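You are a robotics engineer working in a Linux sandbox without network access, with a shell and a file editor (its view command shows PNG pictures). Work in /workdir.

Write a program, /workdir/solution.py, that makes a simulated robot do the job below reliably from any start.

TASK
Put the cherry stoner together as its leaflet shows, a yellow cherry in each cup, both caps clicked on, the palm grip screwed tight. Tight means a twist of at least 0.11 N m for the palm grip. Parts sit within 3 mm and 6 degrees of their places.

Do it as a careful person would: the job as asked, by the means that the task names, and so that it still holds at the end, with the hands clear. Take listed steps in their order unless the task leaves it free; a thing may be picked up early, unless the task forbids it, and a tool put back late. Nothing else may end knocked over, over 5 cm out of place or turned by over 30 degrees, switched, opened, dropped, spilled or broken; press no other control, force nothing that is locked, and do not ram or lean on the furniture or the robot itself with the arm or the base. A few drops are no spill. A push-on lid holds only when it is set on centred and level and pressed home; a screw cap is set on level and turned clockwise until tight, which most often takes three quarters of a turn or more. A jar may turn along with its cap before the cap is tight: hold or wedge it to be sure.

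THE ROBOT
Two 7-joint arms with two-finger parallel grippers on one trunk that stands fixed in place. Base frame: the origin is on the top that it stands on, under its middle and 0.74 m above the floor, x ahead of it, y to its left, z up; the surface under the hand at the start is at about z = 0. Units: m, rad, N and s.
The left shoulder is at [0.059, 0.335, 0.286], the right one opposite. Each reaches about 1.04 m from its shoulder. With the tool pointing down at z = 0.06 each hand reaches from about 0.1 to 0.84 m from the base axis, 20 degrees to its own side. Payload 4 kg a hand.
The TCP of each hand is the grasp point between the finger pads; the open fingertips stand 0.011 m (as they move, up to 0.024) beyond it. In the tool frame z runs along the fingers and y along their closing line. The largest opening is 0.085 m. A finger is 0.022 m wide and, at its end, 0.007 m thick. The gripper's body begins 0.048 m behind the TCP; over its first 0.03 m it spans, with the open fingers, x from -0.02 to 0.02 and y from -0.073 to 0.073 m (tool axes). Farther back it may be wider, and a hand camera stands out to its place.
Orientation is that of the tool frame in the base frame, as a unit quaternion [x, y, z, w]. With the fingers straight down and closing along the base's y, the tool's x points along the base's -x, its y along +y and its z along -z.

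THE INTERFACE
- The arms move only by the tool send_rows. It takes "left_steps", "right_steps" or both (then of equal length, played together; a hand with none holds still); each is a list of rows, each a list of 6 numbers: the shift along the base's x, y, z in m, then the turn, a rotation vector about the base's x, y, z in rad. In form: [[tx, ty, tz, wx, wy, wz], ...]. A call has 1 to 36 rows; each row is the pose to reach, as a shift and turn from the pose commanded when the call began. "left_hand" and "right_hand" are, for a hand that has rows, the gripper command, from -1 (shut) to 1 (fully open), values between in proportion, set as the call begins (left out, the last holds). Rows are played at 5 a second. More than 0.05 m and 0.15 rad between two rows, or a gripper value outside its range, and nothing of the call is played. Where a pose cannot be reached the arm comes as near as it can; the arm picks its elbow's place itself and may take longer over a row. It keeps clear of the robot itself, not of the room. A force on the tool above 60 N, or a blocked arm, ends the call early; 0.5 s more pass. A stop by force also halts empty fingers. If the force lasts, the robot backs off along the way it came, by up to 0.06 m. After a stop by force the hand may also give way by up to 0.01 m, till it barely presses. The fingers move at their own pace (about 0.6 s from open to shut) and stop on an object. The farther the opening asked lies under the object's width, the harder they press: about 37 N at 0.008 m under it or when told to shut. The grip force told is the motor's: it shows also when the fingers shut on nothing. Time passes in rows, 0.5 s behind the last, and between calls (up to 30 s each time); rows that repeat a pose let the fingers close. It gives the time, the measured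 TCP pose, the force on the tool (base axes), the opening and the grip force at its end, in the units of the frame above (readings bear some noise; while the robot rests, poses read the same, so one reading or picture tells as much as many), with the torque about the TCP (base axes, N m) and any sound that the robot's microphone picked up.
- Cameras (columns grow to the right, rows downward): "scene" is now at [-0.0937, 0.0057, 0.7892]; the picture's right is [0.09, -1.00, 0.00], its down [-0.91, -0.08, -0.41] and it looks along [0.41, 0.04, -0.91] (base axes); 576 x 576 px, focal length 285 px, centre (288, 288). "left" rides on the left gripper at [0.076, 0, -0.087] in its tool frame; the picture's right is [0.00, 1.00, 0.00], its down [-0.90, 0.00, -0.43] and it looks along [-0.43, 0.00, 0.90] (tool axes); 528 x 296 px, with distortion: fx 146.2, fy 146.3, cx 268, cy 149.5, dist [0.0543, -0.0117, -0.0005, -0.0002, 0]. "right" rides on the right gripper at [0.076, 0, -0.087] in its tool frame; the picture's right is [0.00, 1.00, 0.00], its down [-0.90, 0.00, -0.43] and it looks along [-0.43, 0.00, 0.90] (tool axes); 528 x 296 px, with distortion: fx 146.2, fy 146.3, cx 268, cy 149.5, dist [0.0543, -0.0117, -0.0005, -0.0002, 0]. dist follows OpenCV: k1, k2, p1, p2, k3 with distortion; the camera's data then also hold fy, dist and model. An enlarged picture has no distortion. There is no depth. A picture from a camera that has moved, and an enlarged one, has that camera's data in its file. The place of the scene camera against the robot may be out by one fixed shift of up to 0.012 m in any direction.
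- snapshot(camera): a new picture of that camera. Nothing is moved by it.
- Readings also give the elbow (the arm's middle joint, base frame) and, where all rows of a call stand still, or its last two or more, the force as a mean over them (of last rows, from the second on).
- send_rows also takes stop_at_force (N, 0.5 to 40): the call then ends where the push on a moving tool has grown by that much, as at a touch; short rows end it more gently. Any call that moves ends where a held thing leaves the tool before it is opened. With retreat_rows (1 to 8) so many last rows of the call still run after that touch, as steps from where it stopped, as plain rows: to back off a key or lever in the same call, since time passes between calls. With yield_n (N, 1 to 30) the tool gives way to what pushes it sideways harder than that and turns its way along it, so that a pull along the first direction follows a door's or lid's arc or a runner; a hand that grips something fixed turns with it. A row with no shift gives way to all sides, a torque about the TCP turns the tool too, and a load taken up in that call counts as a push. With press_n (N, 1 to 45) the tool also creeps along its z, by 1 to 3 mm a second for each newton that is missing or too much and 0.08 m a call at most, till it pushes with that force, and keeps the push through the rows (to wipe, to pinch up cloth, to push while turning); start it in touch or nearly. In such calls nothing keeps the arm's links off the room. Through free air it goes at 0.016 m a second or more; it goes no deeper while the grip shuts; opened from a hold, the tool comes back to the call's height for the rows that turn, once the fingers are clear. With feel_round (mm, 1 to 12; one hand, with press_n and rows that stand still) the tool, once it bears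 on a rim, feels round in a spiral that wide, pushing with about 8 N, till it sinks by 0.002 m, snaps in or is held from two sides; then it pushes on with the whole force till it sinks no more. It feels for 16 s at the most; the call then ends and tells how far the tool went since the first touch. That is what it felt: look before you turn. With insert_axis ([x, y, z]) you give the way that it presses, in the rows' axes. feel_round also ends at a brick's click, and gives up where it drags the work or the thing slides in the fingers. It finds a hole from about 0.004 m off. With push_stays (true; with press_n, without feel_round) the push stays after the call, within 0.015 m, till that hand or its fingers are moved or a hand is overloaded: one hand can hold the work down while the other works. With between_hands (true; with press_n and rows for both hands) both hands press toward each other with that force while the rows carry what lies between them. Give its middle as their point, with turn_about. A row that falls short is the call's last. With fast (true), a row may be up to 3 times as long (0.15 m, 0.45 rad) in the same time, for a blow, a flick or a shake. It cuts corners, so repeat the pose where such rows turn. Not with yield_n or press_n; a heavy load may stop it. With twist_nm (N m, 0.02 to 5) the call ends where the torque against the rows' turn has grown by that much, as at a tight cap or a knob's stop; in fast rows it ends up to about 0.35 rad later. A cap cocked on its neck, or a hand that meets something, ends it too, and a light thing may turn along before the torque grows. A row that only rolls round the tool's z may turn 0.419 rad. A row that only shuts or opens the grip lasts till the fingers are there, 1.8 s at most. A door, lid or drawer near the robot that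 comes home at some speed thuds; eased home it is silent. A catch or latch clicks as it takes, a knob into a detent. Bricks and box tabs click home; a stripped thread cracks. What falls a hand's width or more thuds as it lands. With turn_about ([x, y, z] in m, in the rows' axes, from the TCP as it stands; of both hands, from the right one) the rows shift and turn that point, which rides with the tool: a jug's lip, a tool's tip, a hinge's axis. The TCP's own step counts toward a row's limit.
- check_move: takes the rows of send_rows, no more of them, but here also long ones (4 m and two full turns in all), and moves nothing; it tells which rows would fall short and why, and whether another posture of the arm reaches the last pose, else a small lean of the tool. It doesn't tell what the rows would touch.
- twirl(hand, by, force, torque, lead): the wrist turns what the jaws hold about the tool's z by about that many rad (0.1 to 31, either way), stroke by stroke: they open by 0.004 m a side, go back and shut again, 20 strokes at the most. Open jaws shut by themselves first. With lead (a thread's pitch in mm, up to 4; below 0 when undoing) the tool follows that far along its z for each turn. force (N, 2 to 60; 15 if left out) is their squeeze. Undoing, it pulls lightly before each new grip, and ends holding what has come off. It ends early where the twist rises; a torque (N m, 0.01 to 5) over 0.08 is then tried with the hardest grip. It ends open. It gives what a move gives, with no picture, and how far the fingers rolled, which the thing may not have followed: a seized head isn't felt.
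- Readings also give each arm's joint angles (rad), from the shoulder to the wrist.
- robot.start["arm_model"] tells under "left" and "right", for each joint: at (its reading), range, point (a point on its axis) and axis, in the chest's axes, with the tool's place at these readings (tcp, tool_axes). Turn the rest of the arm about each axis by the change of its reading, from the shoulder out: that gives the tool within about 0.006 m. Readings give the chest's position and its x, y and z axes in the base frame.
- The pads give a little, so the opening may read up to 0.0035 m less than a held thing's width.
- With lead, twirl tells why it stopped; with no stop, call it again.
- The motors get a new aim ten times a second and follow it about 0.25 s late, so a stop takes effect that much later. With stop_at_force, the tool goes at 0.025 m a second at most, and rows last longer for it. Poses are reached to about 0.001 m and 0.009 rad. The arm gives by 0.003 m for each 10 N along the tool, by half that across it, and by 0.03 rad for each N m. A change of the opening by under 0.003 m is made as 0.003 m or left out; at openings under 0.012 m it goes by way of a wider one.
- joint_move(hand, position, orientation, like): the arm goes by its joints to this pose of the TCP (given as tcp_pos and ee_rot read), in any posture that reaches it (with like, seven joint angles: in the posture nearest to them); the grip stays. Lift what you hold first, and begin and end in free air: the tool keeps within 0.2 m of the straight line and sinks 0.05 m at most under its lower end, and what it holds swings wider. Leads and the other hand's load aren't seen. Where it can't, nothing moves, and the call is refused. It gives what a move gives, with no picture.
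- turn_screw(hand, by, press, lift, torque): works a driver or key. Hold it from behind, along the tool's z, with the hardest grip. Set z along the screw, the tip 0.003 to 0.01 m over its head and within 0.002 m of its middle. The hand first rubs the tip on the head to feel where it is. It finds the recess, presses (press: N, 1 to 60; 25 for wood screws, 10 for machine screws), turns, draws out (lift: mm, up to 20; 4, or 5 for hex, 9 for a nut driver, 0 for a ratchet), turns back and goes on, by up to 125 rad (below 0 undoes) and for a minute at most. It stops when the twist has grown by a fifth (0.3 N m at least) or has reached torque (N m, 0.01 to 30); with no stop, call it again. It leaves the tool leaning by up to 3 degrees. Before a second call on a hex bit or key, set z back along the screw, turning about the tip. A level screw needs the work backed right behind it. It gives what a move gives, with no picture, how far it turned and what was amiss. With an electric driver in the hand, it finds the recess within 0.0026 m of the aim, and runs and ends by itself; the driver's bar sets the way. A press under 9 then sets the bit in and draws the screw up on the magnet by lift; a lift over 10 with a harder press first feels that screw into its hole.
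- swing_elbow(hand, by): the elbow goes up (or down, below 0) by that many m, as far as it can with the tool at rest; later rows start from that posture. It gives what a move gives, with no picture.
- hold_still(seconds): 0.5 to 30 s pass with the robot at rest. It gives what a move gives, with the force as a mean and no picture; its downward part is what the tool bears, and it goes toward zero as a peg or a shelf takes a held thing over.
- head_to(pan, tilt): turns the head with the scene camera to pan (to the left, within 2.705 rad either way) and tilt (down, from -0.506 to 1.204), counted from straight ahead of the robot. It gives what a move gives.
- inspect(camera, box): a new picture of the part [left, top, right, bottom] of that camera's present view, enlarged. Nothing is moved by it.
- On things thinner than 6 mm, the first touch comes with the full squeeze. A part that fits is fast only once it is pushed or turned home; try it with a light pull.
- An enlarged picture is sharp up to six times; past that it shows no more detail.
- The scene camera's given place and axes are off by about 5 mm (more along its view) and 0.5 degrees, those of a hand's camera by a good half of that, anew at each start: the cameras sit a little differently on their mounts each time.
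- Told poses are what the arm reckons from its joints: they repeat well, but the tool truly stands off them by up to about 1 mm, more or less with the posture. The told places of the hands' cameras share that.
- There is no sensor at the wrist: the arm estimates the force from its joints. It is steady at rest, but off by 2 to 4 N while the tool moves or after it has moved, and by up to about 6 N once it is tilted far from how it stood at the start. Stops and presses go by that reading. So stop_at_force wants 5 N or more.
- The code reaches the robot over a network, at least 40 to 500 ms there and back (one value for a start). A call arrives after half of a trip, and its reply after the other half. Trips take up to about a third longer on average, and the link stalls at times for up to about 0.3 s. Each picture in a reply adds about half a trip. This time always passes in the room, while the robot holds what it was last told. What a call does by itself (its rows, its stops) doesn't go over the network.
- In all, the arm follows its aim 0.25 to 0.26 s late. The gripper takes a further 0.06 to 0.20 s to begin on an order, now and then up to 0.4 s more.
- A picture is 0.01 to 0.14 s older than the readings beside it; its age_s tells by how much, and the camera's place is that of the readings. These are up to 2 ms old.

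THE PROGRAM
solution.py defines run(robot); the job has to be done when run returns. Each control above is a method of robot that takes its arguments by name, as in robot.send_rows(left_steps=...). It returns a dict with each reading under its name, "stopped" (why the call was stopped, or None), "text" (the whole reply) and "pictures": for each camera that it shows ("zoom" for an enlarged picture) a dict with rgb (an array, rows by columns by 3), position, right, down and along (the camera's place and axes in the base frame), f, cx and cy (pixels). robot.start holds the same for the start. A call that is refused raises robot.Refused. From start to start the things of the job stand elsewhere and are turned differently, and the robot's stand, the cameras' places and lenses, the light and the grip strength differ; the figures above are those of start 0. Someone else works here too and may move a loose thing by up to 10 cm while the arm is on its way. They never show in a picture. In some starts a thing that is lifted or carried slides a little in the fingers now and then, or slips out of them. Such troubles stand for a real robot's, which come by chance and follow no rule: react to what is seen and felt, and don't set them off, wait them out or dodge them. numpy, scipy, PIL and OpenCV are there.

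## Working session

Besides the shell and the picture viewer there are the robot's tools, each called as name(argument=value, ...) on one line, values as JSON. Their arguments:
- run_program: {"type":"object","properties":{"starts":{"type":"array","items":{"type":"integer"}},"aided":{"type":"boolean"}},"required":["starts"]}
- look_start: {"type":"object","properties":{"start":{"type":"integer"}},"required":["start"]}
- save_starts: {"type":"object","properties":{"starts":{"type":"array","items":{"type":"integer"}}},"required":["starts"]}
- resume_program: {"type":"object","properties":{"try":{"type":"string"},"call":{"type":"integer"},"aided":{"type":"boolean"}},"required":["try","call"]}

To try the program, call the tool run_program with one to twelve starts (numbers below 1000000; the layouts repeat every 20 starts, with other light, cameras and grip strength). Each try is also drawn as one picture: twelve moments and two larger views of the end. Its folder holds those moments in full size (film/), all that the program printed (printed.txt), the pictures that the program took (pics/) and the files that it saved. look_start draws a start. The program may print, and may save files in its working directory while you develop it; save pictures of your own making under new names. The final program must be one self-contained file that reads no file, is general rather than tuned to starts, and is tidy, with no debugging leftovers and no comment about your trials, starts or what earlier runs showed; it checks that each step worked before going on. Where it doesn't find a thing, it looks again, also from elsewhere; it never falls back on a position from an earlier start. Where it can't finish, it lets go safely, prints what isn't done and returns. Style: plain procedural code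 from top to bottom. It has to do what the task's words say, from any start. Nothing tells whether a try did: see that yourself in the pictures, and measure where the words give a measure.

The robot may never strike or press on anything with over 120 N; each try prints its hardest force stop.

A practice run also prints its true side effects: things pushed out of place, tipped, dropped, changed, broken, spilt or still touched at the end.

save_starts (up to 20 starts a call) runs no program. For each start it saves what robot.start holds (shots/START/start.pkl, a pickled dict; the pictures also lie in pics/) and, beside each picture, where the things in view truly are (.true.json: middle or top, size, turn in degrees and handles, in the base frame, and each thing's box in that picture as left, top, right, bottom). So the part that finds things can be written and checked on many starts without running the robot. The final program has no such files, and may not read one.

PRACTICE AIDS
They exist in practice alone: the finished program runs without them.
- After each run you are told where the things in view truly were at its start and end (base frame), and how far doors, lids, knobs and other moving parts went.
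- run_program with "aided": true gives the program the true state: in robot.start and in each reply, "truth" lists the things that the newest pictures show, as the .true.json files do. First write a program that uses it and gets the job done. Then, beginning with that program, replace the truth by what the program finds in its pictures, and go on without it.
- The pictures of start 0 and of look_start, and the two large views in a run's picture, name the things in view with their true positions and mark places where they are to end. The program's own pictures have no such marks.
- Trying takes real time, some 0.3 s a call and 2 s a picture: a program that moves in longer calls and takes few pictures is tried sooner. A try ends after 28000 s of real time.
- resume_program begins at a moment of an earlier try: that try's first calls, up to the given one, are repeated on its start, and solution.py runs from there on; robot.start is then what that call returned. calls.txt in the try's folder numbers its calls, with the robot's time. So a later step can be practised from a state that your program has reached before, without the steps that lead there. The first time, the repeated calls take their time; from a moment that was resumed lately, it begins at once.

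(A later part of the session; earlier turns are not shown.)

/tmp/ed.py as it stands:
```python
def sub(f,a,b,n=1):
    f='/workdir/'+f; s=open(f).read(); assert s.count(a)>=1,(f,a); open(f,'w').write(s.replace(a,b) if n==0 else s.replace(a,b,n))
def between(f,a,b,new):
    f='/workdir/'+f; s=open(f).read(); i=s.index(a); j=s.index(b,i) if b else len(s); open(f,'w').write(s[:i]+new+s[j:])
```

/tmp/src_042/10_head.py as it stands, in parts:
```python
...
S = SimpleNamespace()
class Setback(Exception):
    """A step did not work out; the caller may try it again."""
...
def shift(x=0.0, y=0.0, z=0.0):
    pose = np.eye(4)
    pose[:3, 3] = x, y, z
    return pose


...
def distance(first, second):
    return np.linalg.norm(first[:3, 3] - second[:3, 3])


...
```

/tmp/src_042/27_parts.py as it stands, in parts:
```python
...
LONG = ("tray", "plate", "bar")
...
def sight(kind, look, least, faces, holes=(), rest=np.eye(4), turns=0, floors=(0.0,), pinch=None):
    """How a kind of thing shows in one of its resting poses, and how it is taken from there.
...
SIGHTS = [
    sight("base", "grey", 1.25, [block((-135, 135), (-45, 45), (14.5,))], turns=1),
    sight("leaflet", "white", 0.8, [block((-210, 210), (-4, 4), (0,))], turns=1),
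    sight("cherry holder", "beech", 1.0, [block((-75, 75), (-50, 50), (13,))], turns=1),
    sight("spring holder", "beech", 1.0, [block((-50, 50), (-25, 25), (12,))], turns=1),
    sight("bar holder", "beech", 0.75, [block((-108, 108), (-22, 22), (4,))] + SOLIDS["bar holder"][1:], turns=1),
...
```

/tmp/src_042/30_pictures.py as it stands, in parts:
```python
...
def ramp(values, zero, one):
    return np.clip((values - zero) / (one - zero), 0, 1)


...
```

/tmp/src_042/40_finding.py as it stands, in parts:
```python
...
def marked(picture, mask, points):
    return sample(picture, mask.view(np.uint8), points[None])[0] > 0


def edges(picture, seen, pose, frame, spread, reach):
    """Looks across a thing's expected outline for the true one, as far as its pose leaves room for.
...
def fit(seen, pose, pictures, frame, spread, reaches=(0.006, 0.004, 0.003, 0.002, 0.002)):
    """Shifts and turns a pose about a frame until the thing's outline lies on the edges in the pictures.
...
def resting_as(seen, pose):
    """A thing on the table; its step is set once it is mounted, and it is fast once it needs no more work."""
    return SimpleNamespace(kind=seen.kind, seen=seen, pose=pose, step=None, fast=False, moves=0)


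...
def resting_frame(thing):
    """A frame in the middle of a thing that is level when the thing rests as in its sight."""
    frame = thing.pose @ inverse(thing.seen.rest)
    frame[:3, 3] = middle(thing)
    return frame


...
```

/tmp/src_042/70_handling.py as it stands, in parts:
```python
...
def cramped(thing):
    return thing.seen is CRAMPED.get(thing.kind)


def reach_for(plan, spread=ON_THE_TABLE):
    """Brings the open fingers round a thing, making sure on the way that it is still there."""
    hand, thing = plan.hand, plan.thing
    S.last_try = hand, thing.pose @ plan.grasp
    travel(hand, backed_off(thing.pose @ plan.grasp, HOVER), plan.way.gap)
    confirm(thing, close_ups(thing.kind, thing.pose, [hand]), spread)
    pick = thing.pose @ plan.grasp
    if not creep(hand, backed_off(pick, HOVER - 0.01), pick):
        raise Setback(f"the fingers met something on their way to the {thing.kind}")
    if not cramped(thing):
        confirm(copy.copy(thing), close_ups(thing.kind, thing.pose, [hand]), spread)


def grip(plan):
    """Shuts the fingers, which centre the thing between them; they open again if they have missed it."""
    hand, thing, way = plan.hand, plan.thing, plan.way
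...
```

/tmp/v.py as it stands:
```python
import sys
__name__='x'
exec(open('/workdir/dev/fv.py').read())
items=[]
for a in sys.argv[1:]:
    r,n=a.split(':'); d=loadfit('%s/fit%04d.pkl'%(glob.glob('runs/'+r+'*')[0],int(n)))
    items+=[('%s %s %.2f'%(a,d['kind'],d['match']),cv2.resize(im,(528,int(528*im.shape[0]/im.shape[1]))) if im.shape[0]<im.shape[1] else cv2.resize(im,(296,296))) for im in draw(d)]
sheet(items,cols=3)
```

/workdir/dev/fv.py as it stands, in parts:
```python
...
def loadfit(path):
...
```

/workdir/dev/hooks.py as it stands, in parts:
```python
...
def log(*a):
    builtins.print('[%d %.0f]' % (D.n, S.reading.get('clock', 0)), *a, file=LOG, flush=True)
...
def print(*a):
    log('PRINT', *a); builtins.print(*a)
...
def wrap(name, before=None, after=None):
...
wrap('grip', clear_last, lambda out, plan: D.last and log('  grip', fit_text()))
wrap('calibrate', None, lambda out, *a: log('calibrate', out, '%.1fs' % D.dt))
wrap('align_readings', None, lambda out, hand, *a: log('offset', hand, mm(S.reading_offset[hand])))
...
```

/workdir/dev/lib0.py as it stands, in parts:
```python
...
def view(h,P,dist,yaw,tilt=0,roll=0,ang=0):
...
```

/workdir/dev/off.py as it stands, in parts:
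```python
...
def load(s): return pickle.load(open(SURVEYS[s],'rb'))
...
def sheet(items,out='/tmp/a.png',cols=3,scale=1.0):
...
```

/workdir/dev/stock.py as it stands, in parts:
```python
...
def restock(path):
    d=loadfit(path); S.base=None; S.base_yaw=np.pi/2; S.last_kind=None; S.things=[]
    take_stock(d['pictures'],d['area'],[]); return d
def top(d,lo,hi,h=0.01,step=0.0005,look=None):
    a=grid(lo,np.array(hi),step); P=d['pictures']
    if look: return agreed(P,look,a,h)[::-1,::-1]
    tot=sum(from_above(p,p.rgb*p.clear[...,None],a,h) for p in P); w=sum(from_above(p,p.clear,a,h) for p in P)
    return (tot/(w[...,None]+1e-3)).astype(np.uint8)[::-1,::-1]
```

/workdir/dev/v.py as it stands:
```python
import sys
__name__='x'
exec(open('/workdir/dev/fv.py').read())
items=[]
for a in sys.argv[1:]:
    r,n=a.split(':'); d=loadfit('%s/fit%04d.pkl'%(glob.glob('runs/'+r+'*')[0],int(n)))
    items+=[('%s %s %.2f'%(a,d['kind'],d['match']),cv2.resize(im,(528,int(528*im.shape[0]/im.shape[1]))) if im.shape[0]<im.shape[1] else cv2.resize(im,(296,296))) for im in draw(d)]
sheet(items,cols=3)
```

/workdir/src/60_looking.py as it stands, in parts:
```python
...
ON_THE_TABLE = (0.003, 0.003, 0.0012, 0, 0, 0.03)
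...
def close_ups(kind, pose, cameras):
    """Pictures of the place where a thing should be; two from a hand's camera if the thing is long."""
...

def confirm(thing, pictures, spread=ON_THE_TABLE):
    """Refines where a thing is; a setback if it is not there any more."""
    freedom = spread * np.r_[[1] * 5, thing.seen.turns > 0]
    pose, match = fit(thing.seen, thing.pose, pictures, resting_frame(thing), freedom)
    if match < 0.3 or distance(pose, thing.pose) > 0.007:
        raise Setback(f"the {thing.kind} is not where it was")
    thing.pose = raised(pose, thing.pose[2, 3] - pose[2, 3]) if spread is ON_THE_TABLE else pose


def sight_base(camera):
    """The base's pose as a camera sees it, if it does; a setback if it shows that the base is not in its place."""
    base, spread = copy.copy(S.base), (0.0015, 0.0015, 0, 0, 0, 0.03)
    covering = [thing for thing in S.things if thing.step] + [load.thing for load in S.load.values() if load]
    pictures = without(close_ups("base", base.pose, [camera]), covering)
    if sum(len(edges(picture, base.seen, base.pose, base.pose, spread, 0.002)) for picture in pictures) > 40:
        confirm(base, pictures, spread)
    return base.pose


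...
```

View /tmp/a.png

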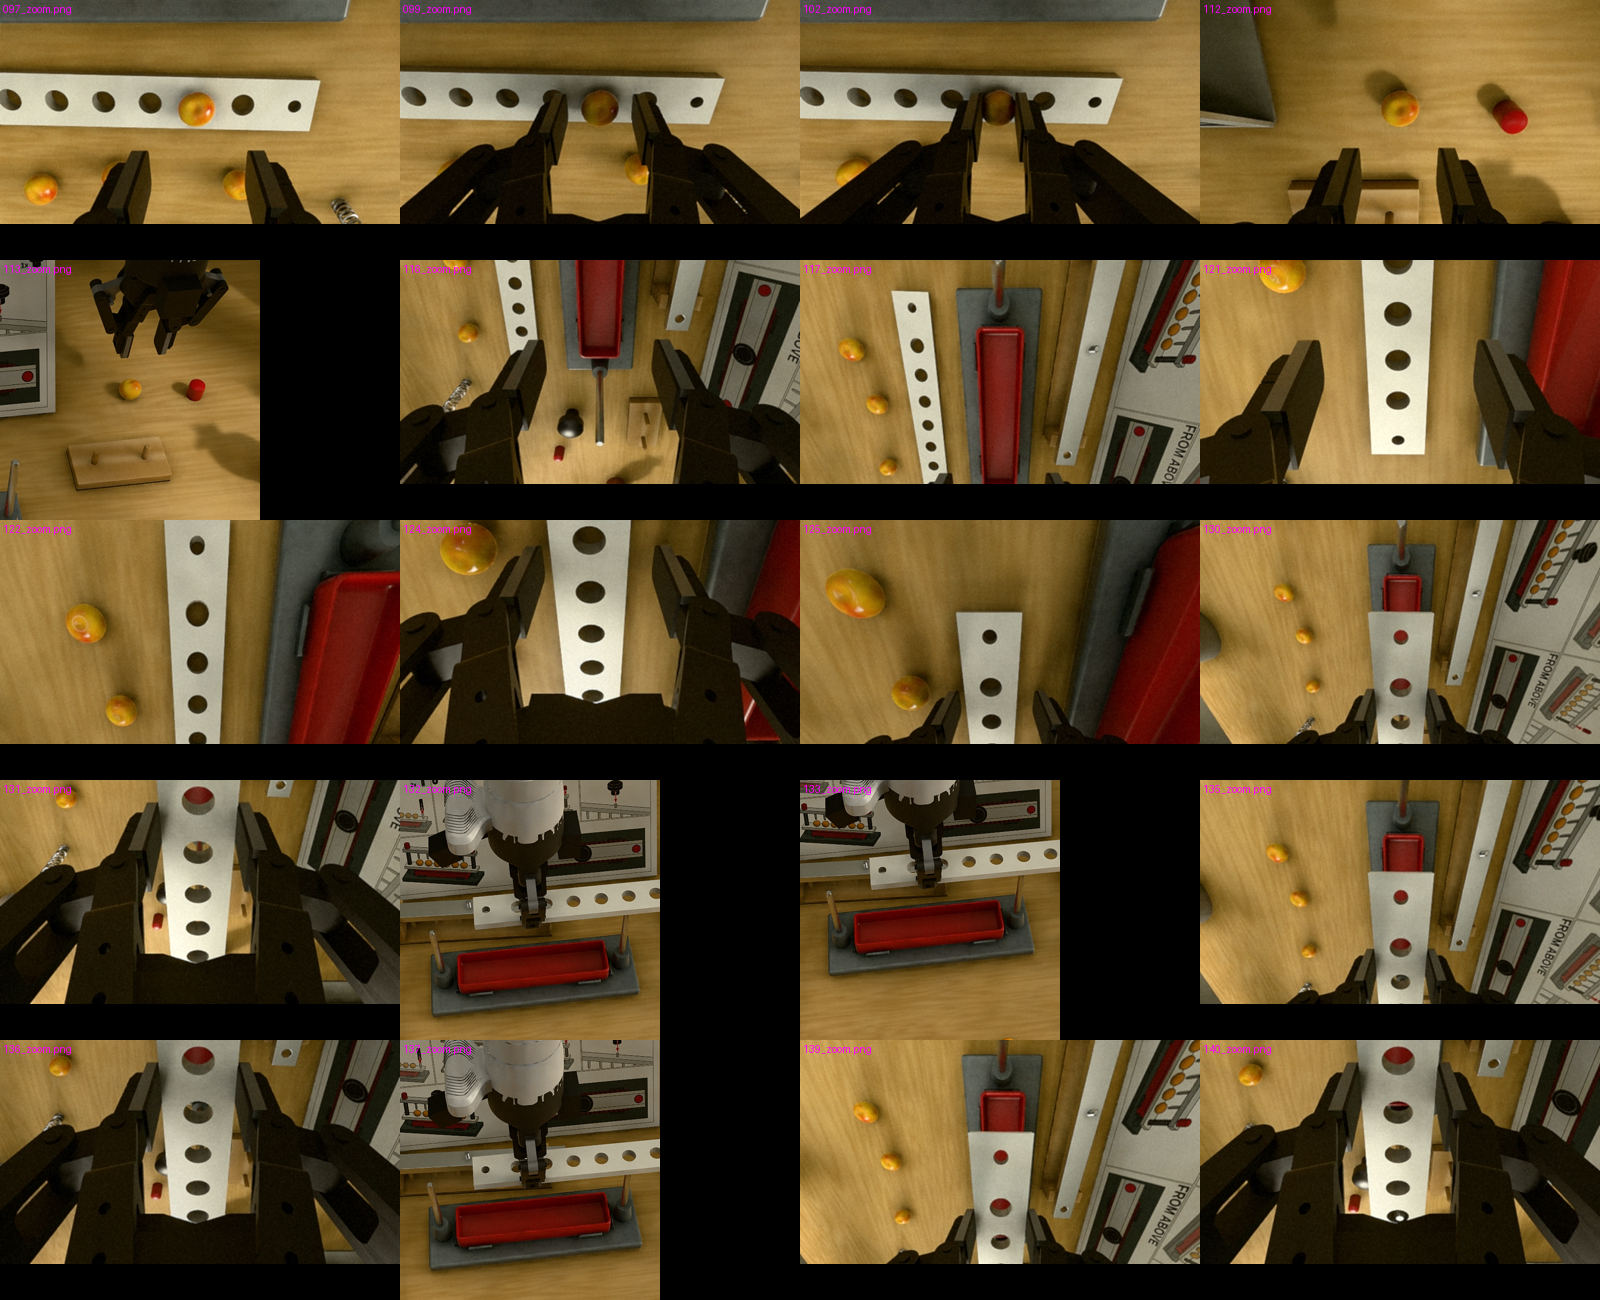

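```bash
cd /workdir && cat dev/fv.py; cat dev/stock.py; ls -d runs/0[34]* | cut -c6-8 | sort | uniq -c | tr '\n' ' '; echo; grep -h "PRINT" runs/0[2-4]*/log.txt | sed 's/.*PRINT //' | sort | uniq -c | sort -rn | head -40; df -h /workdir | tail -1
```

```text
# view fit records: python3 dev/fv.py run n [n...]
exec(open('/workdir/dev/off.py').read())
def loadfit(path):
    d=pickle.load(open(path,'rb')); S.mount=d['mount']; pics=[]
    for q in d['pictures']:
        rgb=cv2.imdecode(q['rgb'],cv2.IMREAD_COLOR)
        p=SimpleNamespace(camera=q['camera'],rgb=rgb,told=q['told'],f=q['f'],centre=q['centre'],wood=q['wood'],look=None)
        p.clear=np.unpackbits(q['clear'])[:rgb.shape[0]*rgb.shape[1]].reshape(rgb.shape[:2])>0
        red, green, blue = cv2.split(np.log(cv2.GaussianBlur(p.rgb.astype(np.float32), (0, 0), 0.8) + 12))
        p.tints=(np.dstack([green, red - green, green - blue])-p.wood).astype(np.float32); pics.append(p)
    d['pictures']=pics; return d
def draw(d,scale=1):
    out=[]; seen=SIGHTS[d['seen']]
    for p in d['pictures']:
        im=p.rgb.copy(); im[~p.clear]=im[~p.clear]*0.6+np.array([0,0,60])
        im=cv2.resize(im,None,fx=scale,fy=scale,interpolation=cv2.INTER_CUBIC)
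        wire(p,[apply(d['after'],f) for f in seen.faces+seen.holes],(0,255,0),scale,im); out.append(im)
    return out
if __name__=='__main__':
    run=glob.glob('runs/'+sys.argv[1]+'*')[0]; items=[]
    for n in sys.argv[2:]:
        d=loadfit('%s/fit%04d.pkl'%(run,int(n)))
        items+=[('%s %s %.2f'%(n,d['kind'],d['match']),cv2.resize(im,(528,int(528*im.shape[0]/im.shape[1]))) if im.shape[0]<im.shape[1] else cv2.resize(im,(296,296))) for im in draw(d)]
    sheet(items,cols=3)
__name__='x'
exec(open('/workdir/dev/fv.py').read())
def restock(path):
    d=loadfit(path); S.base=None; S.base_yaw=np.pi/2; S.last_kind=None; S.things=[]
    take_stock(d['pictures'],d['area'],[]); return d
def top(d,lo,hi,h=0.01,step=0.0005,look=None):
    a=grid(lo,np.array(hi),step); P=d['pictures']
    if look: return agreed(P,look,a,h)[::-1,::-1]
    tot=sum(from_above(p,p.rgb*p.clear[...,None],a,h) for p in P); w=sum(from_above(p,p.clear,a,h) for p in P)
    return (tot/(w[...,None]+1e-3)).astype(np.uint8)[::-1,::-1]
      1 030       6 031       1 032      10 033      10 034      12 035       1 036      12 037      12 038       2 039      12 040       1 041      12 042      10 043 
     29 Setback: the cap is not properly in the fingers.
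     19 Setback: no cherry can be found.
     15 Setback: the cap cannot be reached.
     12 Setback: the tray has slipped.
     12 Setback: the plate could not be reached where it lay.
     11 Setback: the spring has slipped.
     10 Setback: the plate has slipped.
     10 Setback: the palm grip is not properly in the fingers.
     10 Setback: the cap has slipped.
      8 Setback: the cap is not fast.
      7 Setback: there is no clear way for the hand.
      6 Setback: the palm grip cannot be reached.
      6 Setback: the base cannot be found.
      6 Setback: no bar can be found.
      5 Setback: the palm grip has slipped.
      5 Setback: the cap is not where it was.
      5 Setback: the bar is not where it was.
      5 Setback: the bar has slipped.
      4 Setback: the tray is not where it was.
      4 Setback: no palm grip can be found.
      3 Setback: the plate is not where it was.
      3 Setback: the palm grip is not where it was.
      3 Setback: the fingers met something on their way to the plate.
      3 Setback: the fingers have missed the cap.
      3 Setback: the cherry is not where it was.
      2 the cap is not where it was
      2 Setback: there is no room for the cap.
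      2 Setback: there is no room for the bar.
      2 Setback: the spring is not where it was.
      2 Setback: the spring is not properly in the fingers.
      2 Setback: the fingers met something on their way to the tray.
      2 Setback: the fingers met something on their way to the bar.
      2 Setback: the cherry cannot be made out in the fingers.
      2 Setback: the cap does not go into its seat.
      2 Setback: the base is not where it was.
      1 the tray is not properly in the fingers
      1 the spring is not where it was
      1 the plate is not where it was
      1 Setback: the tray met something above its seat.
      1 Setback: the spring does not go into its seat.
/dev/vda        252G   18G   64G  22% /
```

```bash
cd /workdir && ./build.sh dev TRUTH=0 STOP=3 && cat build.sh
```

```text
1991 solution.py
#!/bin/sh
# usage: build.sh final | build.sh dev [TRUTH=0/1] [KEEP=0/1] [RESUME=path] [EXTRA=file]
cd /workdir
cat src/*.py > solution.py
if [ "$1" != final ]; then
  shift; TRUTH=0; KEEP=1; RESUME=; EXTRA=; STOP=1
  for a in "$@"; do eval "$a"; done
  printf '\nTRUTH_SHOTS = %s; KEEP = %s; RESUME = "%s"; STOP = %s\n' $TRUTH $KEEP "$RESUME" $STOP >> solution.py
  cat dev/hooks.py >> solution.py
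  [ -n "$EXTRA" ] && cat $EXTRA >> solution.py
fi
python3 -m py_compile solution.py && wc -l solution.py
```

run_program(starts=[41005], aided=true)

```text
start 41005: the program ran to its end; ended at 785 s after 377 calls; force stops 0; side effects: none; picture: runs/044_start41005/film.png
truly, at the start (base frame, m): stone tray middle [0.496, 0.321, 0.012], turned 3.0 degrees; cup plate middle [0.261, -0.017, 0.005], turned -92.0 degrees; yellow cherry middle [0.398, 0.251, 0.012], turned 95.0 degrees; yellow cherry middle [0.2, -0.004, 0.012], turned -74.0 degrees; yellow cherry middle [0.188, 0.059, 0.012], turned 18.0 degrees; yellow cherry middle [0.259, -0.065, 0.019], turned -73.0 degrees; yellow cherry middle [0.191, -0.098, 0.012], turned 60.0 degrees; yellow cherry middle [0.214, 0.159, 0.012], turned -13.0 degrees; return spring middle [0.161, -0.189, 0.028], turned 155.0 degrees; return spring middle [0.165, -0.276, 0.028], turned 138.0 degrees; punch bar middle [0.448, 0.058, 0.037], turned -93.0 degrees; post cap middle [0.512, -0.379, 0.01], turned 101.0 degrees; post cap middle [0.287, -0.342, 0.01], turned 50.0 degrees; palm grip middle [0.313, -0.254, 0.017], turned -118.0 degrees; cherry stoner leaflet middle [0.6, -0.008, 0.133], turned -90.0 degrees; orange basil pot middle [0.388, -0.445, 0.046], turned -90.0 degrees
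truly, at the end (base frame, m): stone tray middle [0.358, -0.02, 0.029], turned -90.0 degrees; cup plate middle [0.358, -0.019, 0.049], turned -90.0 degrees; yellow cherry middle [0.358, -0.067, 0.063], turned -155.0 degrees; yellow cherry middle [0.358, -0.035, 0.063], turned 58.0 degrees; yellow cherry middle [0.357, -0.003, 0.063], turned -85.0 degrees; yellow cherry middle [0.358, -0.099, 0.063], turned 31.0 degrees; yellow cherry middle [0.357, 0.029, 0.063], turned -151.0 degrees; yellow cherry middle [0.357, 0.061, 0.063], turned -117.0 degrees; return spring middle [0.358, -0.136, 0.082], turned -25.0 degrees; return spring middle [0.357, 0.097, 0.082], turned 93.0 degrees; punch bar middle [0.357, -0.021, 0.107], turned -90.0 degrees; post cap middle [0.358, -0.136, 0.133], turned -168.0 degrees; post cap middle [0.358, 0.096, 0.133], turned 155.0 degrees; palm grip middle [0.357, -0.021, 0.139], turned 63.0 degrees; blue chive pot middle [0.438, -0.535, 0.057], turned -90.0 degrees; yellow thyme pot middle [0.298, -0.53, 0.044], turned -90.0 degrees
```

```bash
cd /workdir && cat > dev/ends.py <<'E'
# how well the ends of long things match, true pose vs. shifted along the length
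import sys,re
__name__='x'
exec(open('/workdir/dev/fv.py').read())
def end_stats(seen,pose,pictures):
    out=[]
    bare=SimpleNamespace(**{**vars(seen),'holes':[]})
    rows=np.vstack([edges(p,bare,pose,pose,np.zeros(6),0.002) for p in pictures]+[np.zeros((0,9))])
    for s in (-1,1):
        r=rows[s*rows[:,0]>0.6]
        out+= [len(r), float(((np.abs(r[:,6])<0.0012)*ramp(r[:,7],0.15,0.5)).sum())]
    return out
res=[]
for run in sorted(glob.glob('runs/0[34]*')):
    if not os.path.exists(run+'/log.txt'): continue
    for l in open(run+'/log.txt'):
        m=re.match(r'\[(\d+) \d+\]   (confirm|load|in_place)( True| +SLID)? +(tray|plate|bar|base) match',l)
        if not m: continue
        f='%s/fit%04d.pkl'%(run,int(m[1]))
        if not os.path.exists(f): continue
        try: d=loadfit(f)
        except Exception as e: continue
        if d['kind']!=m[4]: continue
        seen=SIGHTS[d['seen']]
        row=[run[5:],int(m[1]),m[2],m[4],seen.upright,d['match'],end_stats(seen,d['after'],d['pictures'])]
        res.append(row)
pickle.dump(res,open('/tmp/ends.pkl','wb')); print(len(res))
E
cat dev/off.py | head -20; time python3 dev/ends.py
```

```text
import glob,re,pickle,json,sys,time,os
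os.chdir('/workdir')
exec(compile(''.join(open(f).read() for f in sorted(glob.glob('src/*.py'))),'all.py','exec'))
open('/tmp/all.py','w').write(''.join(open(f).read() for f in sorted(glob.glob('src/*.py'))))
np.set_printoptions(precision=4, suppress=True, linewidth=200)
TRUTH={int(k):v for k,v in json.load(open('dev/truth.json')).items()}
SURVEYS={int(re.search(r'start(\d+)',f).group(1)):f for f in glob.glob('runs/01[01]_start*/survey.pkl')}
def load(s): return pickle.load(open(SURVEYS[s],'rb'))
def mm(p): return np.round(np.asarray(p) * 1000, 1).tolist()
from PIL import Image, ImageDraw
def sheet(items,out='/tmp/a.png',cols=3,scale=1.0):
    ims=[]
    for n,a in items:
        a=np.asarray(a)
        if a.dtype!=np.uint8: a=np.clip(a*255,0,255).astype(np.uint8)
        i=Image.fromarray(a).convert('RGB'); i=i.resize((int(i.width*scale),int(i.height*scale)),Image.LANCZOS)
        ImageDraw.Draw(i).text((3,3),str(n),fill=(255,0,255)); ims.append(i)
    w=max(i.width for i in ims); h=max(i.height for i in ims)
    M=Image.new('RGB',(w*cols,h*((len(ims)+cols-1)//cols)))
    for k,i in enumerate(ims): M.paste(i,((k%cols)*w,(k//cols)*h))
3268
real	1m56.340s
user	1m50.240s
sys	0m3.440s
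```

```bash
cd /workdir && python3 - <<'E'
import pickle,numpy as np,collections
R=pickle.load(open('/tmp/ends.pkl','rb'))
G=collections.defaultdict(list)
for r in R: G[(r[2],r[3],bool(r[4]))].append(r)
for k,L in sorted(G.items()):
    E=np.array([r[6] for r in L]); n=E[:,0]+E[:,2]; h=E[:,1]+E[:,3]
    sh=(h+1)/(n+1)
    print(k,len(L),'n pct',np.percentile(n,[0,5,50]).round(),'share',np.percentile(sh,[0,1,5,25,50]).round(2),[ (L[i][0],L[i][1],int(n[i]),round(L[i][5],2)) for i in np.argsort(sh)[:3]])
E
```

```text
('confirm', 'bar', False) 80 n pct [ 35.  78. 180.] share [0.61 0.66 0.75 0.86 0.93] [('038_start1019', 82, 80, np.float64(0.74)), ('034_start104', 758, 78, np.float64(0.81)), ('033_start139', 81, 82, np.float64(0.73))]
('confirm', 'bar', True) 290 n pct [ 0.  0. 12.] share [0.45 0.6  0.84 1.   1.  ] [('042_start30016', 352, 12, np.float64(0.84)), ('038_start1018', 413, 12, np.float64(0.71)), ('040_start2018', 315, 12, np.float64(0.77))]
('confirm', 'base', True) 1487 n pct [ 0.  8. 44.] share [0.27 0.48 0.68 0.87 0.93] [('042_start30015', 150, 4, np.float64(0.97)), ('040_start2010', 155, 2, np.float64(0.96)), ('037_start123', 288, 35, np.float64(0.83))]
('confirm', 'plate', True) 186 n pct [ 0.  0. 19.] share [0.96 1.   1.   1.   1.  ] [('038_start1014', 98, 38, np.float64(0.98)), ('033_start94', 153, 38, np.float64(0.98)), ('031_start83', 167, 19, np.float64(0.98))]
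('confirm', 'tray', True) 195 n pct [ 0. 23. 24.] share [0.54 0.75 0.84 0.88 0.9 ] [('031_start85', 125, 47, np.float64(0.87)), ('033_start94', 55, 48, np.float64(0.9)), ('033_start93', 55, 47, np.float64(0.9))]
('in_place', 'bar', True) 88 n pct [31. 32. 44.] share [0.25 0.25 0.33 0.5  0.63] [('042_start30006', 369, 44, np.float64(0.57)), ('034_start102', 292, 32, np.float64(0.61)), ('034_start114', 307, 45, np.float64(0.58))]
('in_place', 'plate', True) 86 n pct [51. 51. 70.] share [0.64 0.65 0.67 0.88 0.89] [('038_start1015', 121, 71, np.float64(0.74)), ('037_start126', 124, 51, np.float64(0.75)), ('035_start109', 107, 70, np.float64(0.78))]
('in_place', 'tray', True) 114 n pct [ 63. 100. 101.] share [0.43 0.47 0.51 0.67 0.76] [('037_start131', 155, 521, np.float64(0.86)), ('037_start131', 218, 518, np.float64(0.86)), ('042_start30016', 129, 532, np.float64(0.88))]
('load', 'bar', False) 20 n pct [ 73.  79. 128.] share [0.63 0.63 0.63 0.72 0.77] [('038_start1016', 292, 94, np.float64(0.5)), ('042_start30019', 297, 90, np.float64(0.47)), ('038_start1019', 350, 79, np.float64(0.45))]
('load', 'bar', True) 255 n pct [18. 19. 20.] share [0.05 0.07 0.52 0.96 1.  ] [('042_start30018', 349, 21, np.float64(0.81)), ('042_start30018', 337, 20, np.float64(0.79)), ('042_start30018', 340, 20, np.float64(0.79))]
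('load', 'plate', True) 251 n pct [30. 30. 31.] share [0.03 0.49 0.52 0.95 1.  ] [('040_start2010', 117, 32, np.float64(0.71)), ('040_start2010', 108, 31, np.float64(0.7)), ('042_start30005', 110, 31, np.float64(0.63))]
('load', 'tray', True) 216 n pct [50. 53. 76.] share [0.23 0.25 0.38 0.59 0.71] [('037_start130', 64, 77, np.float64(0.84)), ('038_start1018', 102, 77, np.float64(0.71)), ('037_start123', 64, 76, np.float64(0.84))]
```

```bash
cd /workdir && grep -l "base is not where" runs/*/log.txt; python3 - <<'E'
exec(open('/tmp/ed.py').read())
sub('src/60_looking.py','''def confirm(thing, pictures, spread=ON_THE_TABLE):
''','''def ends_show(seen, pose, pictures):
    """Whether a long thing's ends are in their places, as far as they are in view."""
    body = sight(seen.kind, seen.look, 0, seen.faces[:1])
    rows = np.vstack([edges(picture, body, pose, pose, 0.001, 0.003) for picture in pictures] + [np.zeros((0, 9))])
    hits = ramp(rows[np.abs(rows[:, 0]) > 0.6, 7], 0.2, 0.5)
    return hits.sum() + 1.5 > 0.35 * len(hits)


def confirm(thing, pictures, spread=ON_THE_TABLE):
''')
E
cat > dev/ends.py <<'E'
import sys,re
__name__='x'
exec(open('/workdir/dev/fv.py').read())
def end_stats(seen,pose,pictures):
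    body = sight(seen.kind, seen.look, 0, seen.faces[:1])
    rows = np.vstack([edges(picture, body, pose, pose, 0.001, 0.003) for picture in pictures] + [np.zeros((0, 9))])
    hits = ramp(rows[np.abs(rows[:, 0]) > 0.6, 7], 0.2, 0.5)
    return len(hits), float(hits.sum())
res=[]; rng=np.random.default_rng(0)
for run in sorted(glob.glob('runs/0[34]*')):
    if not os.path.exists(run+'/log.txt'): continue
    for l in open(run+'/log.txt'):
        m=re.match(r'\[(\d+) \d+\]   (confirm|load)( True| +SLID)? +(tray|plate|bar|base) match',l)
        if not m: continue
        f='%s/fit%04d.pkl'%(run,int(m[1]))
        if not os.path.exists(f): continue
        try: d=loadfit(f)
        except Exception as e: continue
        if d['kind']!=m[4]: continue
        seen=SIGHTS[d['seen']]
        wrong=[]
        for by in rng.choice([-1,1],2)*np.array([rng.uniform(0.01,0.1),rng.choice([0.032,0.064,0.096])]):
            t=resting_as(seen,d['after']@shift(by))
            pose,match=fit(seen,t.pose,d['pictures'],resting_frame(t),np.array(ON_THE_TABLE))
            wrong.append((by,match,distance(pose,t.pose),*end_stats(seen,pose,d['pictures'])))
        res.append([run[5:],int(m[1]),m[2],m[4],bool(seen.upright),d['match'],end_stats(seen,d['after'],d['pictures']),wrong])
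pickle.dump(res,open('/tmp/ends.pkl','wb')); print(len(res))
E
time python3 dev/ends.py; cat > /tmp/es.py <<'E'
import pickle,numpy as np,collections
R=pickle.load(open('/tmp/ends.pkl','rb'))
G=collections.defaultdict(list)
for r in R: G[(r[2],r[3],r[4])].append(r)
for k,L in sorted(G.items()):
    E=np.array([r[6] for r in L]); n,h=E.T; sh=(h+1.5)/(n+1e-9)
    W=np.array([w for r in L for w in r[7]]); old=(W[:,1]>=0.3)&(W[:,2]<=0.007); ws=(W[:,4]+1.5)/(W[:,3]+1e-9); vis=W[:,3]>8
    print(k,len(L),'blind %.2f'%(n<5).mean(),'true share',np.percentile(sh,[0,1,5]).round(2),'| wrong: old pass %.2f'%old.mean(),'visible %.2f'%vis.mean(),'share',np.percentile(ws[old&vis],[50,90,99,100]).round(2) if (old&vis).any() else '',[(L[i][0],L[i][1]) for i in np.argsort(sh)[:2]])
E
python3 /tmp/es.py
```

```text
runs/012_start7/log.txt
runs/012_start9/log.txt
runs/031_start85/log.txt
2980
('confirm', 'bar', False) 80 blind 0.20 true share [0.58 0.58 1.04] | wrong: old pass 0.90 visible 0.09 share [0.12 0.22 0.3  0.31] [('035_start116', 116), ('037_start116', 78)]
('confirm', 'bar', True) 290 blind 0.29 true share [0.17 0.64 0.8 ] | wrong: old pass 0.99 visible 0.81 share [0.12 0.23 0.54 1.12] [('038_start1018', 416), ('042_start30016', 352)]
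('confirm', 'base', True) 1487 blind 0.04 true share [0.62 0.86 0.88] | wrong: old pass 0.99 visible 0.94 share [0.07 0.2  0.44 0.74] [('032_start89', 119), ('032_start89', 116)]
('confirm', 'plate', True) 186 blind 0.46 true share [0.94 1.04 1.04] | wrong: old pass 0.92 visible 0.81 share [0.08 0.16 0.48 0.69] [('038_start1014', 98), ('031_start82', 151)]
('confirm', 'tray', True) 195 blind 0.01 true share [0.96 0.98 0.98] | wrong: old pass 0.88 visible 0.91 share [0.08 0.2  0.64 0.74] [('031_start85', 125), ('032_start89', 126)]
('load', 'bar', False) 20 blind 0.00 true share [0.68 0.68 0.68] | wrong: old pass 0.65 visible 0.07 share [0.14 0.15 0.15 0.15] [('038_start1019', 350), ('034_start104', 764)]
('load', 'bar', True) 255 blind 0.00 true share [0.85 0.94 1.04] | wrong: old pass 0.98 visible 1.00 share [0.12 0.25 0.4  0.57] [('042_start30018', 328), ('037_start116', 314)]
('load', 'plate', True) 251 blind 0.00 true share [0.86 0.91 0.97] | wrong: old pass 0.86 visible 1.00 share [0.07 0.19 0.46 0.57] [('037_start116', 117), ('037_start133', 93)]
('load', 'tray', True) 216 blind 0.00 true share [0.81 0.84 0.86] | wrong: old pass 0.91 visible 1.00 share [0.05 0.14 0.38 0.45] [('032_start89', 165), ('032_start89', 133)]
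real	3m34.295s
user	3m31.373s
sys	0m2.107s
```

```bash
cd /workdir && grep -n -B3 -A3 "base is not where" runs/031_start85/log.txt | cut -c1-220; python3 dev/v.py 038_start1018:416 035_start116:116 042_start30016:352 032_start89:119
```

```text
407-[546 779]    rows right 4 stop=8.0 -> [336.0, 96.7, 212.6] gap 14.4 F [-0.5, 0.4, 0.9]  
408-[548 779]   load  spring match 0.54 moved [-0.0, 1.3, 0.5] turned [0.0, -0.0, 0.0] (2 pics to #334) 
409-[550 779]   confirm FAILED base match 0.00 moved [0.0, 0.0, 0.0] turned [-0.0, -0.0, 0.0] (2 pics to #336)
410:[550 779] PRINT Setback: the base is not where it was.
411-[551 784]    rows right 21  -> [254.3, 20.8, 355.1] gap 14.4 F [-0.2, 1.0, -0.3]  
412-[552 795]    rows right 6 stop=8.0 -> [253.1, 20.6, 98.0] gap 14.4 F [0.0, 1.7, 0.3]  
413-[553 798]    rows right 2 stop=8.0 -> [253.5, 20.5, 36.6] gap 14.4 F [0.3, 1.5, 0.0]  
--
455-[615 883]    rows right 19  -> [362.1, 76.7, 219.6] gap 14.1 F [0.8, 0.2, -1.4] sw 0.88 
456-[617 883]   load  spring match 0.49 moved [-0.4, 1.2, -1.8] turned [0.0, 0.0, 0.0] (2 pics to #381) 
457-[619 883]   confirm FAILED base match 0.00 moved [0.0, 0.0, 0.0] turned [0.0, -0.0, -0.0] (2 pics to #383)
458:[619 883] PRINT Setback: the base is not where it was.
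459-[620 888]    rows right 17  -> [206.2, 46.9, 205.8] gap 14.1 F [-0.3, -0.1, -0.4]  
460-[621 892]    rows right 3 stop=8.0 -> [206.3, 46.3, 96.1] gap 14.1 F [-0.7, -0.2, 0.0]  
461-[622 895]    rows right 2 stop=8.0 -> [206.6, 46.1, 35.4] gap 14.1 F [-0.1, -1.2, 1.7]  
```

View /tmp/a.png

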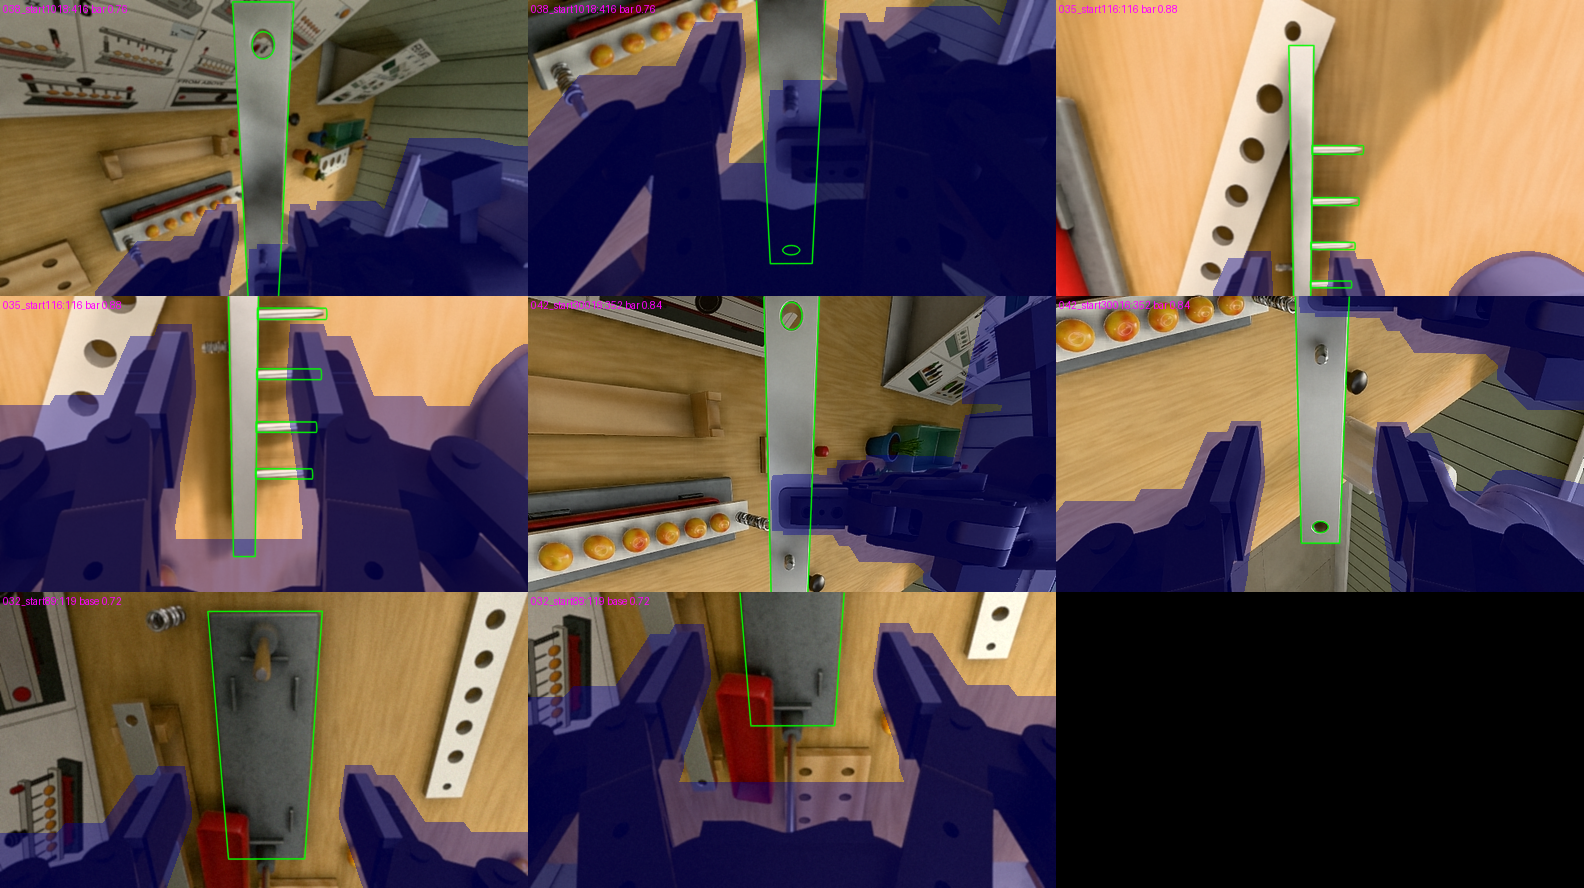

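```bash
cd /workdir && python3 - <<'E'
exec(open('/tmp/ed.py').read())
between('src/60_looking.py','def ends_show','def confirm(','')
sub('src/60_looking.py','''def sight_base(camera):
''','''def ends_show(thing, pictures):
    """Whether a long part's ends are in their places; its sides look the same when it has moved lengthwise."""
    body = sight(thing.kind, thing.seen.look, 0, thing.seen.faces[:1])
    rows = np.vstack([edges(picture, body, thing.pose, thing.pose, 0.001, 0.003) for picture in pictures]
                     + [np.zeros((0, 9))])
    hits = ramp(rows[np.abs(rows[:, 0]) > 0.6, 7], 0.2, 0.5)
    return hits.sum() + 1.5 > 0.45 * len(hits)


def sight_base(camera):
''')
sub('src/70_handling.py','''    if not cramped(thing):
        confirm(copy.copy(thing), close_ups(thing.kind, thing.pose, [hand]), spread)
''','''    if not cramped(thing):
        pictures = close_ups(thing.kind, thing.pose, [hand])
        confirm(copy.copy(thing), pictures, spread)
        if thing.kind in LONG and not ends_show(thing, pictures + close_ups(thing.kind, thing.pose, ["scene"])):
            raise Setback(f"the {thing.kind} has moved lengthwise")
''')
sub('dev/hooks.py','''wrap('calibrate',''','''def _ends(out, thing, pictures):
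    body = sight(thing.kind, thing.seen.look, 0, thing.seen.faces[:1]); txt = []
    for p in pictures:
        rows = edges(p, body, thing.pose, thing.pose, 0.001, 0.003); h = ramp(rows[np.abs(rows[:, 0]) > 0.6, 7], 0.2, 0.5); txt.append('%s %.0f/%d' % (p.camera, h.sum(), len(h)))
    log('  ENDS', thing.kind, out, txt)
wrap('ends_show', None, _ends)
wrap('calibrate',''')
E
grep -n "WORK\| plan " runs/044_start41005/log.txt | head -8 | cut -c1-170; ls runs/044_start41005/state* | head -4; echo "RESURVEY=127" > /tmp/extra.py
```

```text
21:[48 34] WORK tray [0.0, 0.0, 17.0]
24:[51 68]  plan tray left cost 0.37 (0, 0, 0) gap 66.0 from [496.8, 322.2, 0.0] to [358.4, -20.4, 43.7]
43:[76 112] WORK plate [0.0, 0.0, 44.0]
44:[76 112]  plan cherry right cost 0.57 (0, 0, 0) gap 42.0 from [260.1, -65.5, 8.1] to [520.0, -304.4, 29.5]
63:[94 160] WORK plate [0.0, 0.0, 44.0]
67:[98 167]  plan plate right cost 0.42 (0, 0, 0) gap 56.0 from [261.7, -17.4, 0.0] to [358.4, -20.4, 68.2]
87:[126 198] WORK cherry [-80.0, 0.0, 51.0]
88:[126 198]  plan cherry right cost 0.11 (0, 0, 0) gap 42.0 from [521.1, -304.3, 0.0] to [358.5, -100.4, 80.5]
runs/044_start41005/state0048.pkl
runs/044_start41005/state0076.pkl
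runs/044_start41005/state0094.pkl
runs/044_start41005/state0126.pkl
```

```bash
cd /workdir && echo "
_b0 = begin
def experiment(robot):
    begin(robot); [forget_aim(h) for h in HANDS]; globals()['begin'] = lambda robot: None
    S.busy_hand = 'right'
    _run(robot)
" > /tmp/extra1.py && ./build.sh dev TRUTH=0 STOP=3 RESUME=/workdir/runs/044_start41005/state0094.pkl EXTRA=/tmp/extra1.py
```

```text
2016 solution.py
```

resume_program(try="runs/043_start41005", call=101, aided=true)

```text
start 41005: the program ran to its end; ended at 871 s after 343 calls; force stops 0; side effects: none; picture: runs/045_start41005/film.png
truly, at the start (base frame, m): stone tray middle [0.496, 0.321, 0.012], turned 3.0 degrees; cup plate middle [0.261, -0.017, 0.005], turned -92.0 degrees; yellow cherry middle [0.398, 0.251, 0.012], turned 95.0 degrees; yellow cherry middle [0.2, -0.004, 0.012], turned -74.0 degrees; yellow cherry middle [0.188, 0.059, 0.012], turned 18.0 degrees; yellow cherry middle [0.259, -0.065, 0.019], turned -73.0 degrees; yellow cherry middle [0.191, -0.098, 0.012], turned 60.0 degrees; yellow cherry middle [0.214, 0.159, 0.012], turned -13.0 degrees; return spring middle [0.161, -0.189, 0.028], turned 155.0 degrees; return spring middle [0.165, -0.276, 0.028], turned 138.0 degrees; punch bar middle [0.448, 0.058, 0.037], turned -93.0 degrees; post cap middle [0.512, -0.379, 0.01], turned 101.0 degrees; post cap middle [0.287, -0.342, 0.01], turned 50.0 degrees; palm grip middle [0.313, -0.254, 0.017], turned -118.0 degrees; cherry stoner leaflet middle [0.6, -0.008, 0.133], turned -90.0 degrees; orange basil pot middle [0.388, -0.445, 0.046], turned -90.0 degrees
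truly, at the end (base frame, m): stone tray middle [0.358, -0.02, 0.029], turned -90.0 degrees; cup plate middle [0.358, -0.021, 0.049], turned -90.0 degrees; yellow cherry middle [0.358, -0.069, 0.063], turned 20.0 degrees; yellow cherry middle [0.358, -0.037, 0.063], turned -147.0 degrees; yellow cherry middle [0.358, -0.005, 0.063], turned -87.0 degrees; yellow cherry middle [0.358, -0.101, 0.063], turned 96.0 degrees; yellow cherry middle [0.358, 0.027, 0.063], turned 164.0 degrees; yellow cherry middle [0.357, 0.059, 0.063], turned -133.0 degrees; return spring middle [0.358, -0.136, 0.082], turned -25.0 degrees; return spring middle [0.358, 0.096, 0.082], turned 93.0 degrees; punch bar middle [0.357, -0.021, 0.107], turned -90.0 degrees; post cap middle [0.358, -0.136, 0.133], turned -169.0 degrees; post cap middle [0.358, 0.096, 0.133], turned 155.0 degrees; palm grip middle [0.357, -0.021, 0.139], turned 64.0 degrees; blue chive pot middle [0.438, -0.535, 0.057], turned -90.0 degrees; yellow thyme pot middle [0.298, -0.53, 0.044], turned -90.0 degrees
Setback: the plate has moved lengthwise.
```

```bash
cd /workdir && grep ENDS runs/045*/log.txt | cut -c1-150; ./build.sh dev TRUTH=0 STOP=1 RESUME=/workdir/runs/044_start41005/state0094.pkl EXTRA=/tmp/extra.py
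```

```text
[105 181]   ENDS plate False ['right 0/0', 'right 0/0', 'scene 0/35']
[166 262]   ENDS plate True ['left 0/0', 'left 0/0', 'scene 34/34']
[347 591]   ENDS bar True ['left 0/0', 'left 0/0', 'scene 20/20']
2010 solution.py
```

resume_program(try="runs/043_start41005", call=128, aided=true)

```text
start 41005: the program ran to its end; ended at 321 s after 87 calls; force stops 0; side effects: none; picture: runs/046_start41005/film.png
truly, at the start (base frame, m): stone tray middle [0.496, 0.321, 0.012], turned 3.0 degrees; cup plate middle [0.261, -0.017, 0.005], turned -92.0 degrees; yellow cherry middle [0.398, 0.251, 0.012], turned 95.0 degrees; yellow cherry middle [0.2, -0.004, 0.012], turned -74.0 degrees; yellow cherry middle [0.188, 0.059, 0.012], turned 18.0 degrees; yellow cherry middle [0.259, -0.065, 0.019], turned -73.0 degrees; yellow cherry middle [0.191, -0.098, 0.012], turned 60.0 degrees; yellow cherry middle [0.214, 0.159, 0.012], turned -13.0 degrees; return spring middle [0.161, -0.189, 0.028], turned 155.0 degrees; return spring middle [0.165, -0.276, 0.028], turned 138.0 degrees; punch bar middle [0.448, 0.058, 0.037], turned -93.0 degrees; post cap middle [0.512, -0.379, 0.01], turned 101.0 degrees; post cap middle [0.287, -0.342, 0.01], turned 50.0 degrees; palm grip middle [0.313, -0.254, 0.017], turned -118.0 degrees; cherry stoner leaflet middle [0.6, -0.008, 0.133], turned -90.0 degrees; orange basil pot middle [0.388, -0.445, 0.046], turned -90.0 degrees
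truly, at the end (base frame, m): stone tray middle [0.358, -0.02, 0.029], turned -90.0 degrees; cup plate middle [0.358, -0.085, 0.043], turned -91.0 degrees; yellow cherry middle [0.398, 0.251, 0.012], turned 95.0 degrees; yellow cherry middle [0.2, -0.004, 0.012], turned -74.0 degrees; yellow cherry middle [0.188, 0.059, 0.012], turned 18.0 degrees; yellow cherry middle [0.191, -0.098, 0.012], turned 60.0 degrees; yellow cherry middle [0.214, 0.159, 0.012], turned -13.0 degrees; return spring middle [0.161, -0.189, 0.028], turned 155.0 degrees; return spring middle [0.165, -0.276, 0.028], turned 138.0 degrees; punch bar middle [0.448, 0.058, 0.037], turned -93.0 degrees; post cap middle [0.287, -0.342, 0.01], turned 50.0 degrees; palm grip middle [0.313, -0.254, 0.017], turned -118.0 degrees; blue chive pot middle [0.438, -0.535, 0.057], turned -90.0 degrees; yellow thyme pot middle [0.298, -0.53, 0.044], turned -90.0 degrees; orange basil pot middle [0.388, -0.445, 0.046], turned -90.0 degrees; planter tank middle [0.433, -0.76, 0.034], turned -90.0 degrees
Setback: no plate can be found.
```

```bash
cd /workdir && tail -5 runs/046*/log.txt | cut -c1-700; ls runs/046*/*.pkl; cat > /tmp/t1.py <<'E'
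import sys
__name__='x'
exec(open('/workdir/dev/stock.py').read())
f=sorted(glob.glob('runs/046*/stock*.pkl'))[-1]
d=restock(f); P=d['pictures']
print([(t.kind,mm(t.pose[:3,3])) for t in S.things])
sheet([('top',top(d,[0.28,-0.25],[0.44,0.14],0.048))]+[(k,p.rgb) for k,p in enumerate(P) if marked(p,p.clear,np.array([[0.358,-0.136,0.05]])).all()][:5],cols=3,scale=0.8)
E
python3 /tmp/t1.py
```

```text
[213 291] WORK plate [0.0, 0.0, 44.0]
[213 291] PRINT Setback: no plate can be found.
[213 291] STOP
[213 291] FINAL [('tray', [0.358, -0.02, 0.029], 0), ('plate', [0.358, -0.085, 0.043], 8), ('cherry', [0.398, 0.251, 0.012], 0), ('cherry', [0.2, -0.004, 0.012], 0), ('cherry', [0.188, 0.059, 0.012], 0), ('cherry', [0.191, -0.098, 0.012], 0), ('cherry', [0.214, 0.159, 0.012], 0), ('spring', [0.161, -0.189, 0.028], 0), ('spring', [0.165, -0.276, 0.028], 0), ('bar', [0.448, 0.058, 0.037], 0), ('cap', [0.512, -0.379, 0.01], 0), ('cap', [0.287, -0.342, 0.01], 0), ('palm grip', [0.313, -0.254, 0.017], 0)]
[213 291] END cpu 83 pics 72
runs/046_start41005/fit0175.pkl
runs/046_start41005/fit0213.pkl
runs/046_start41005/state0213.pkl
runs/046_start41005/stock0175.pkl
runs/046_start41005/stock0213.pkl
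[('base', [358.3, -20.1, 0.0]), ('leaflet', [509.8, -6.9, 0.0]), ('bar', [448.8, 57.3, 9.7]), ('cherry holder', [318.7, 239.8, -0.0]), ('spring holder', [428.7, -269.4, -0.0]), ('hidden bar holder', [448.8, 57.3, 0.0]), ('palm grip', [314.4, -253.5, -0.0]), ('cap', [512.4, -378.3, -0.0]), ('cap', [287.7, -341.1, -0.0]), ('cherry', [520.0, -304.9, 0.0]), ('cherry', [191.9, -98.1, 0.0]), ('cherry', [398.9, 250.8, 0.0]), ('cherry', [214.6, 158.3, 0.0]), ('cherry', [188.3, 57.9, 0.0]), ('cherry', [201.0, -4.3, 0.0]), ('spring', [165.8, -275.5, 0.0]), ('spring', [161.8, -188.6, -0.0])]
```

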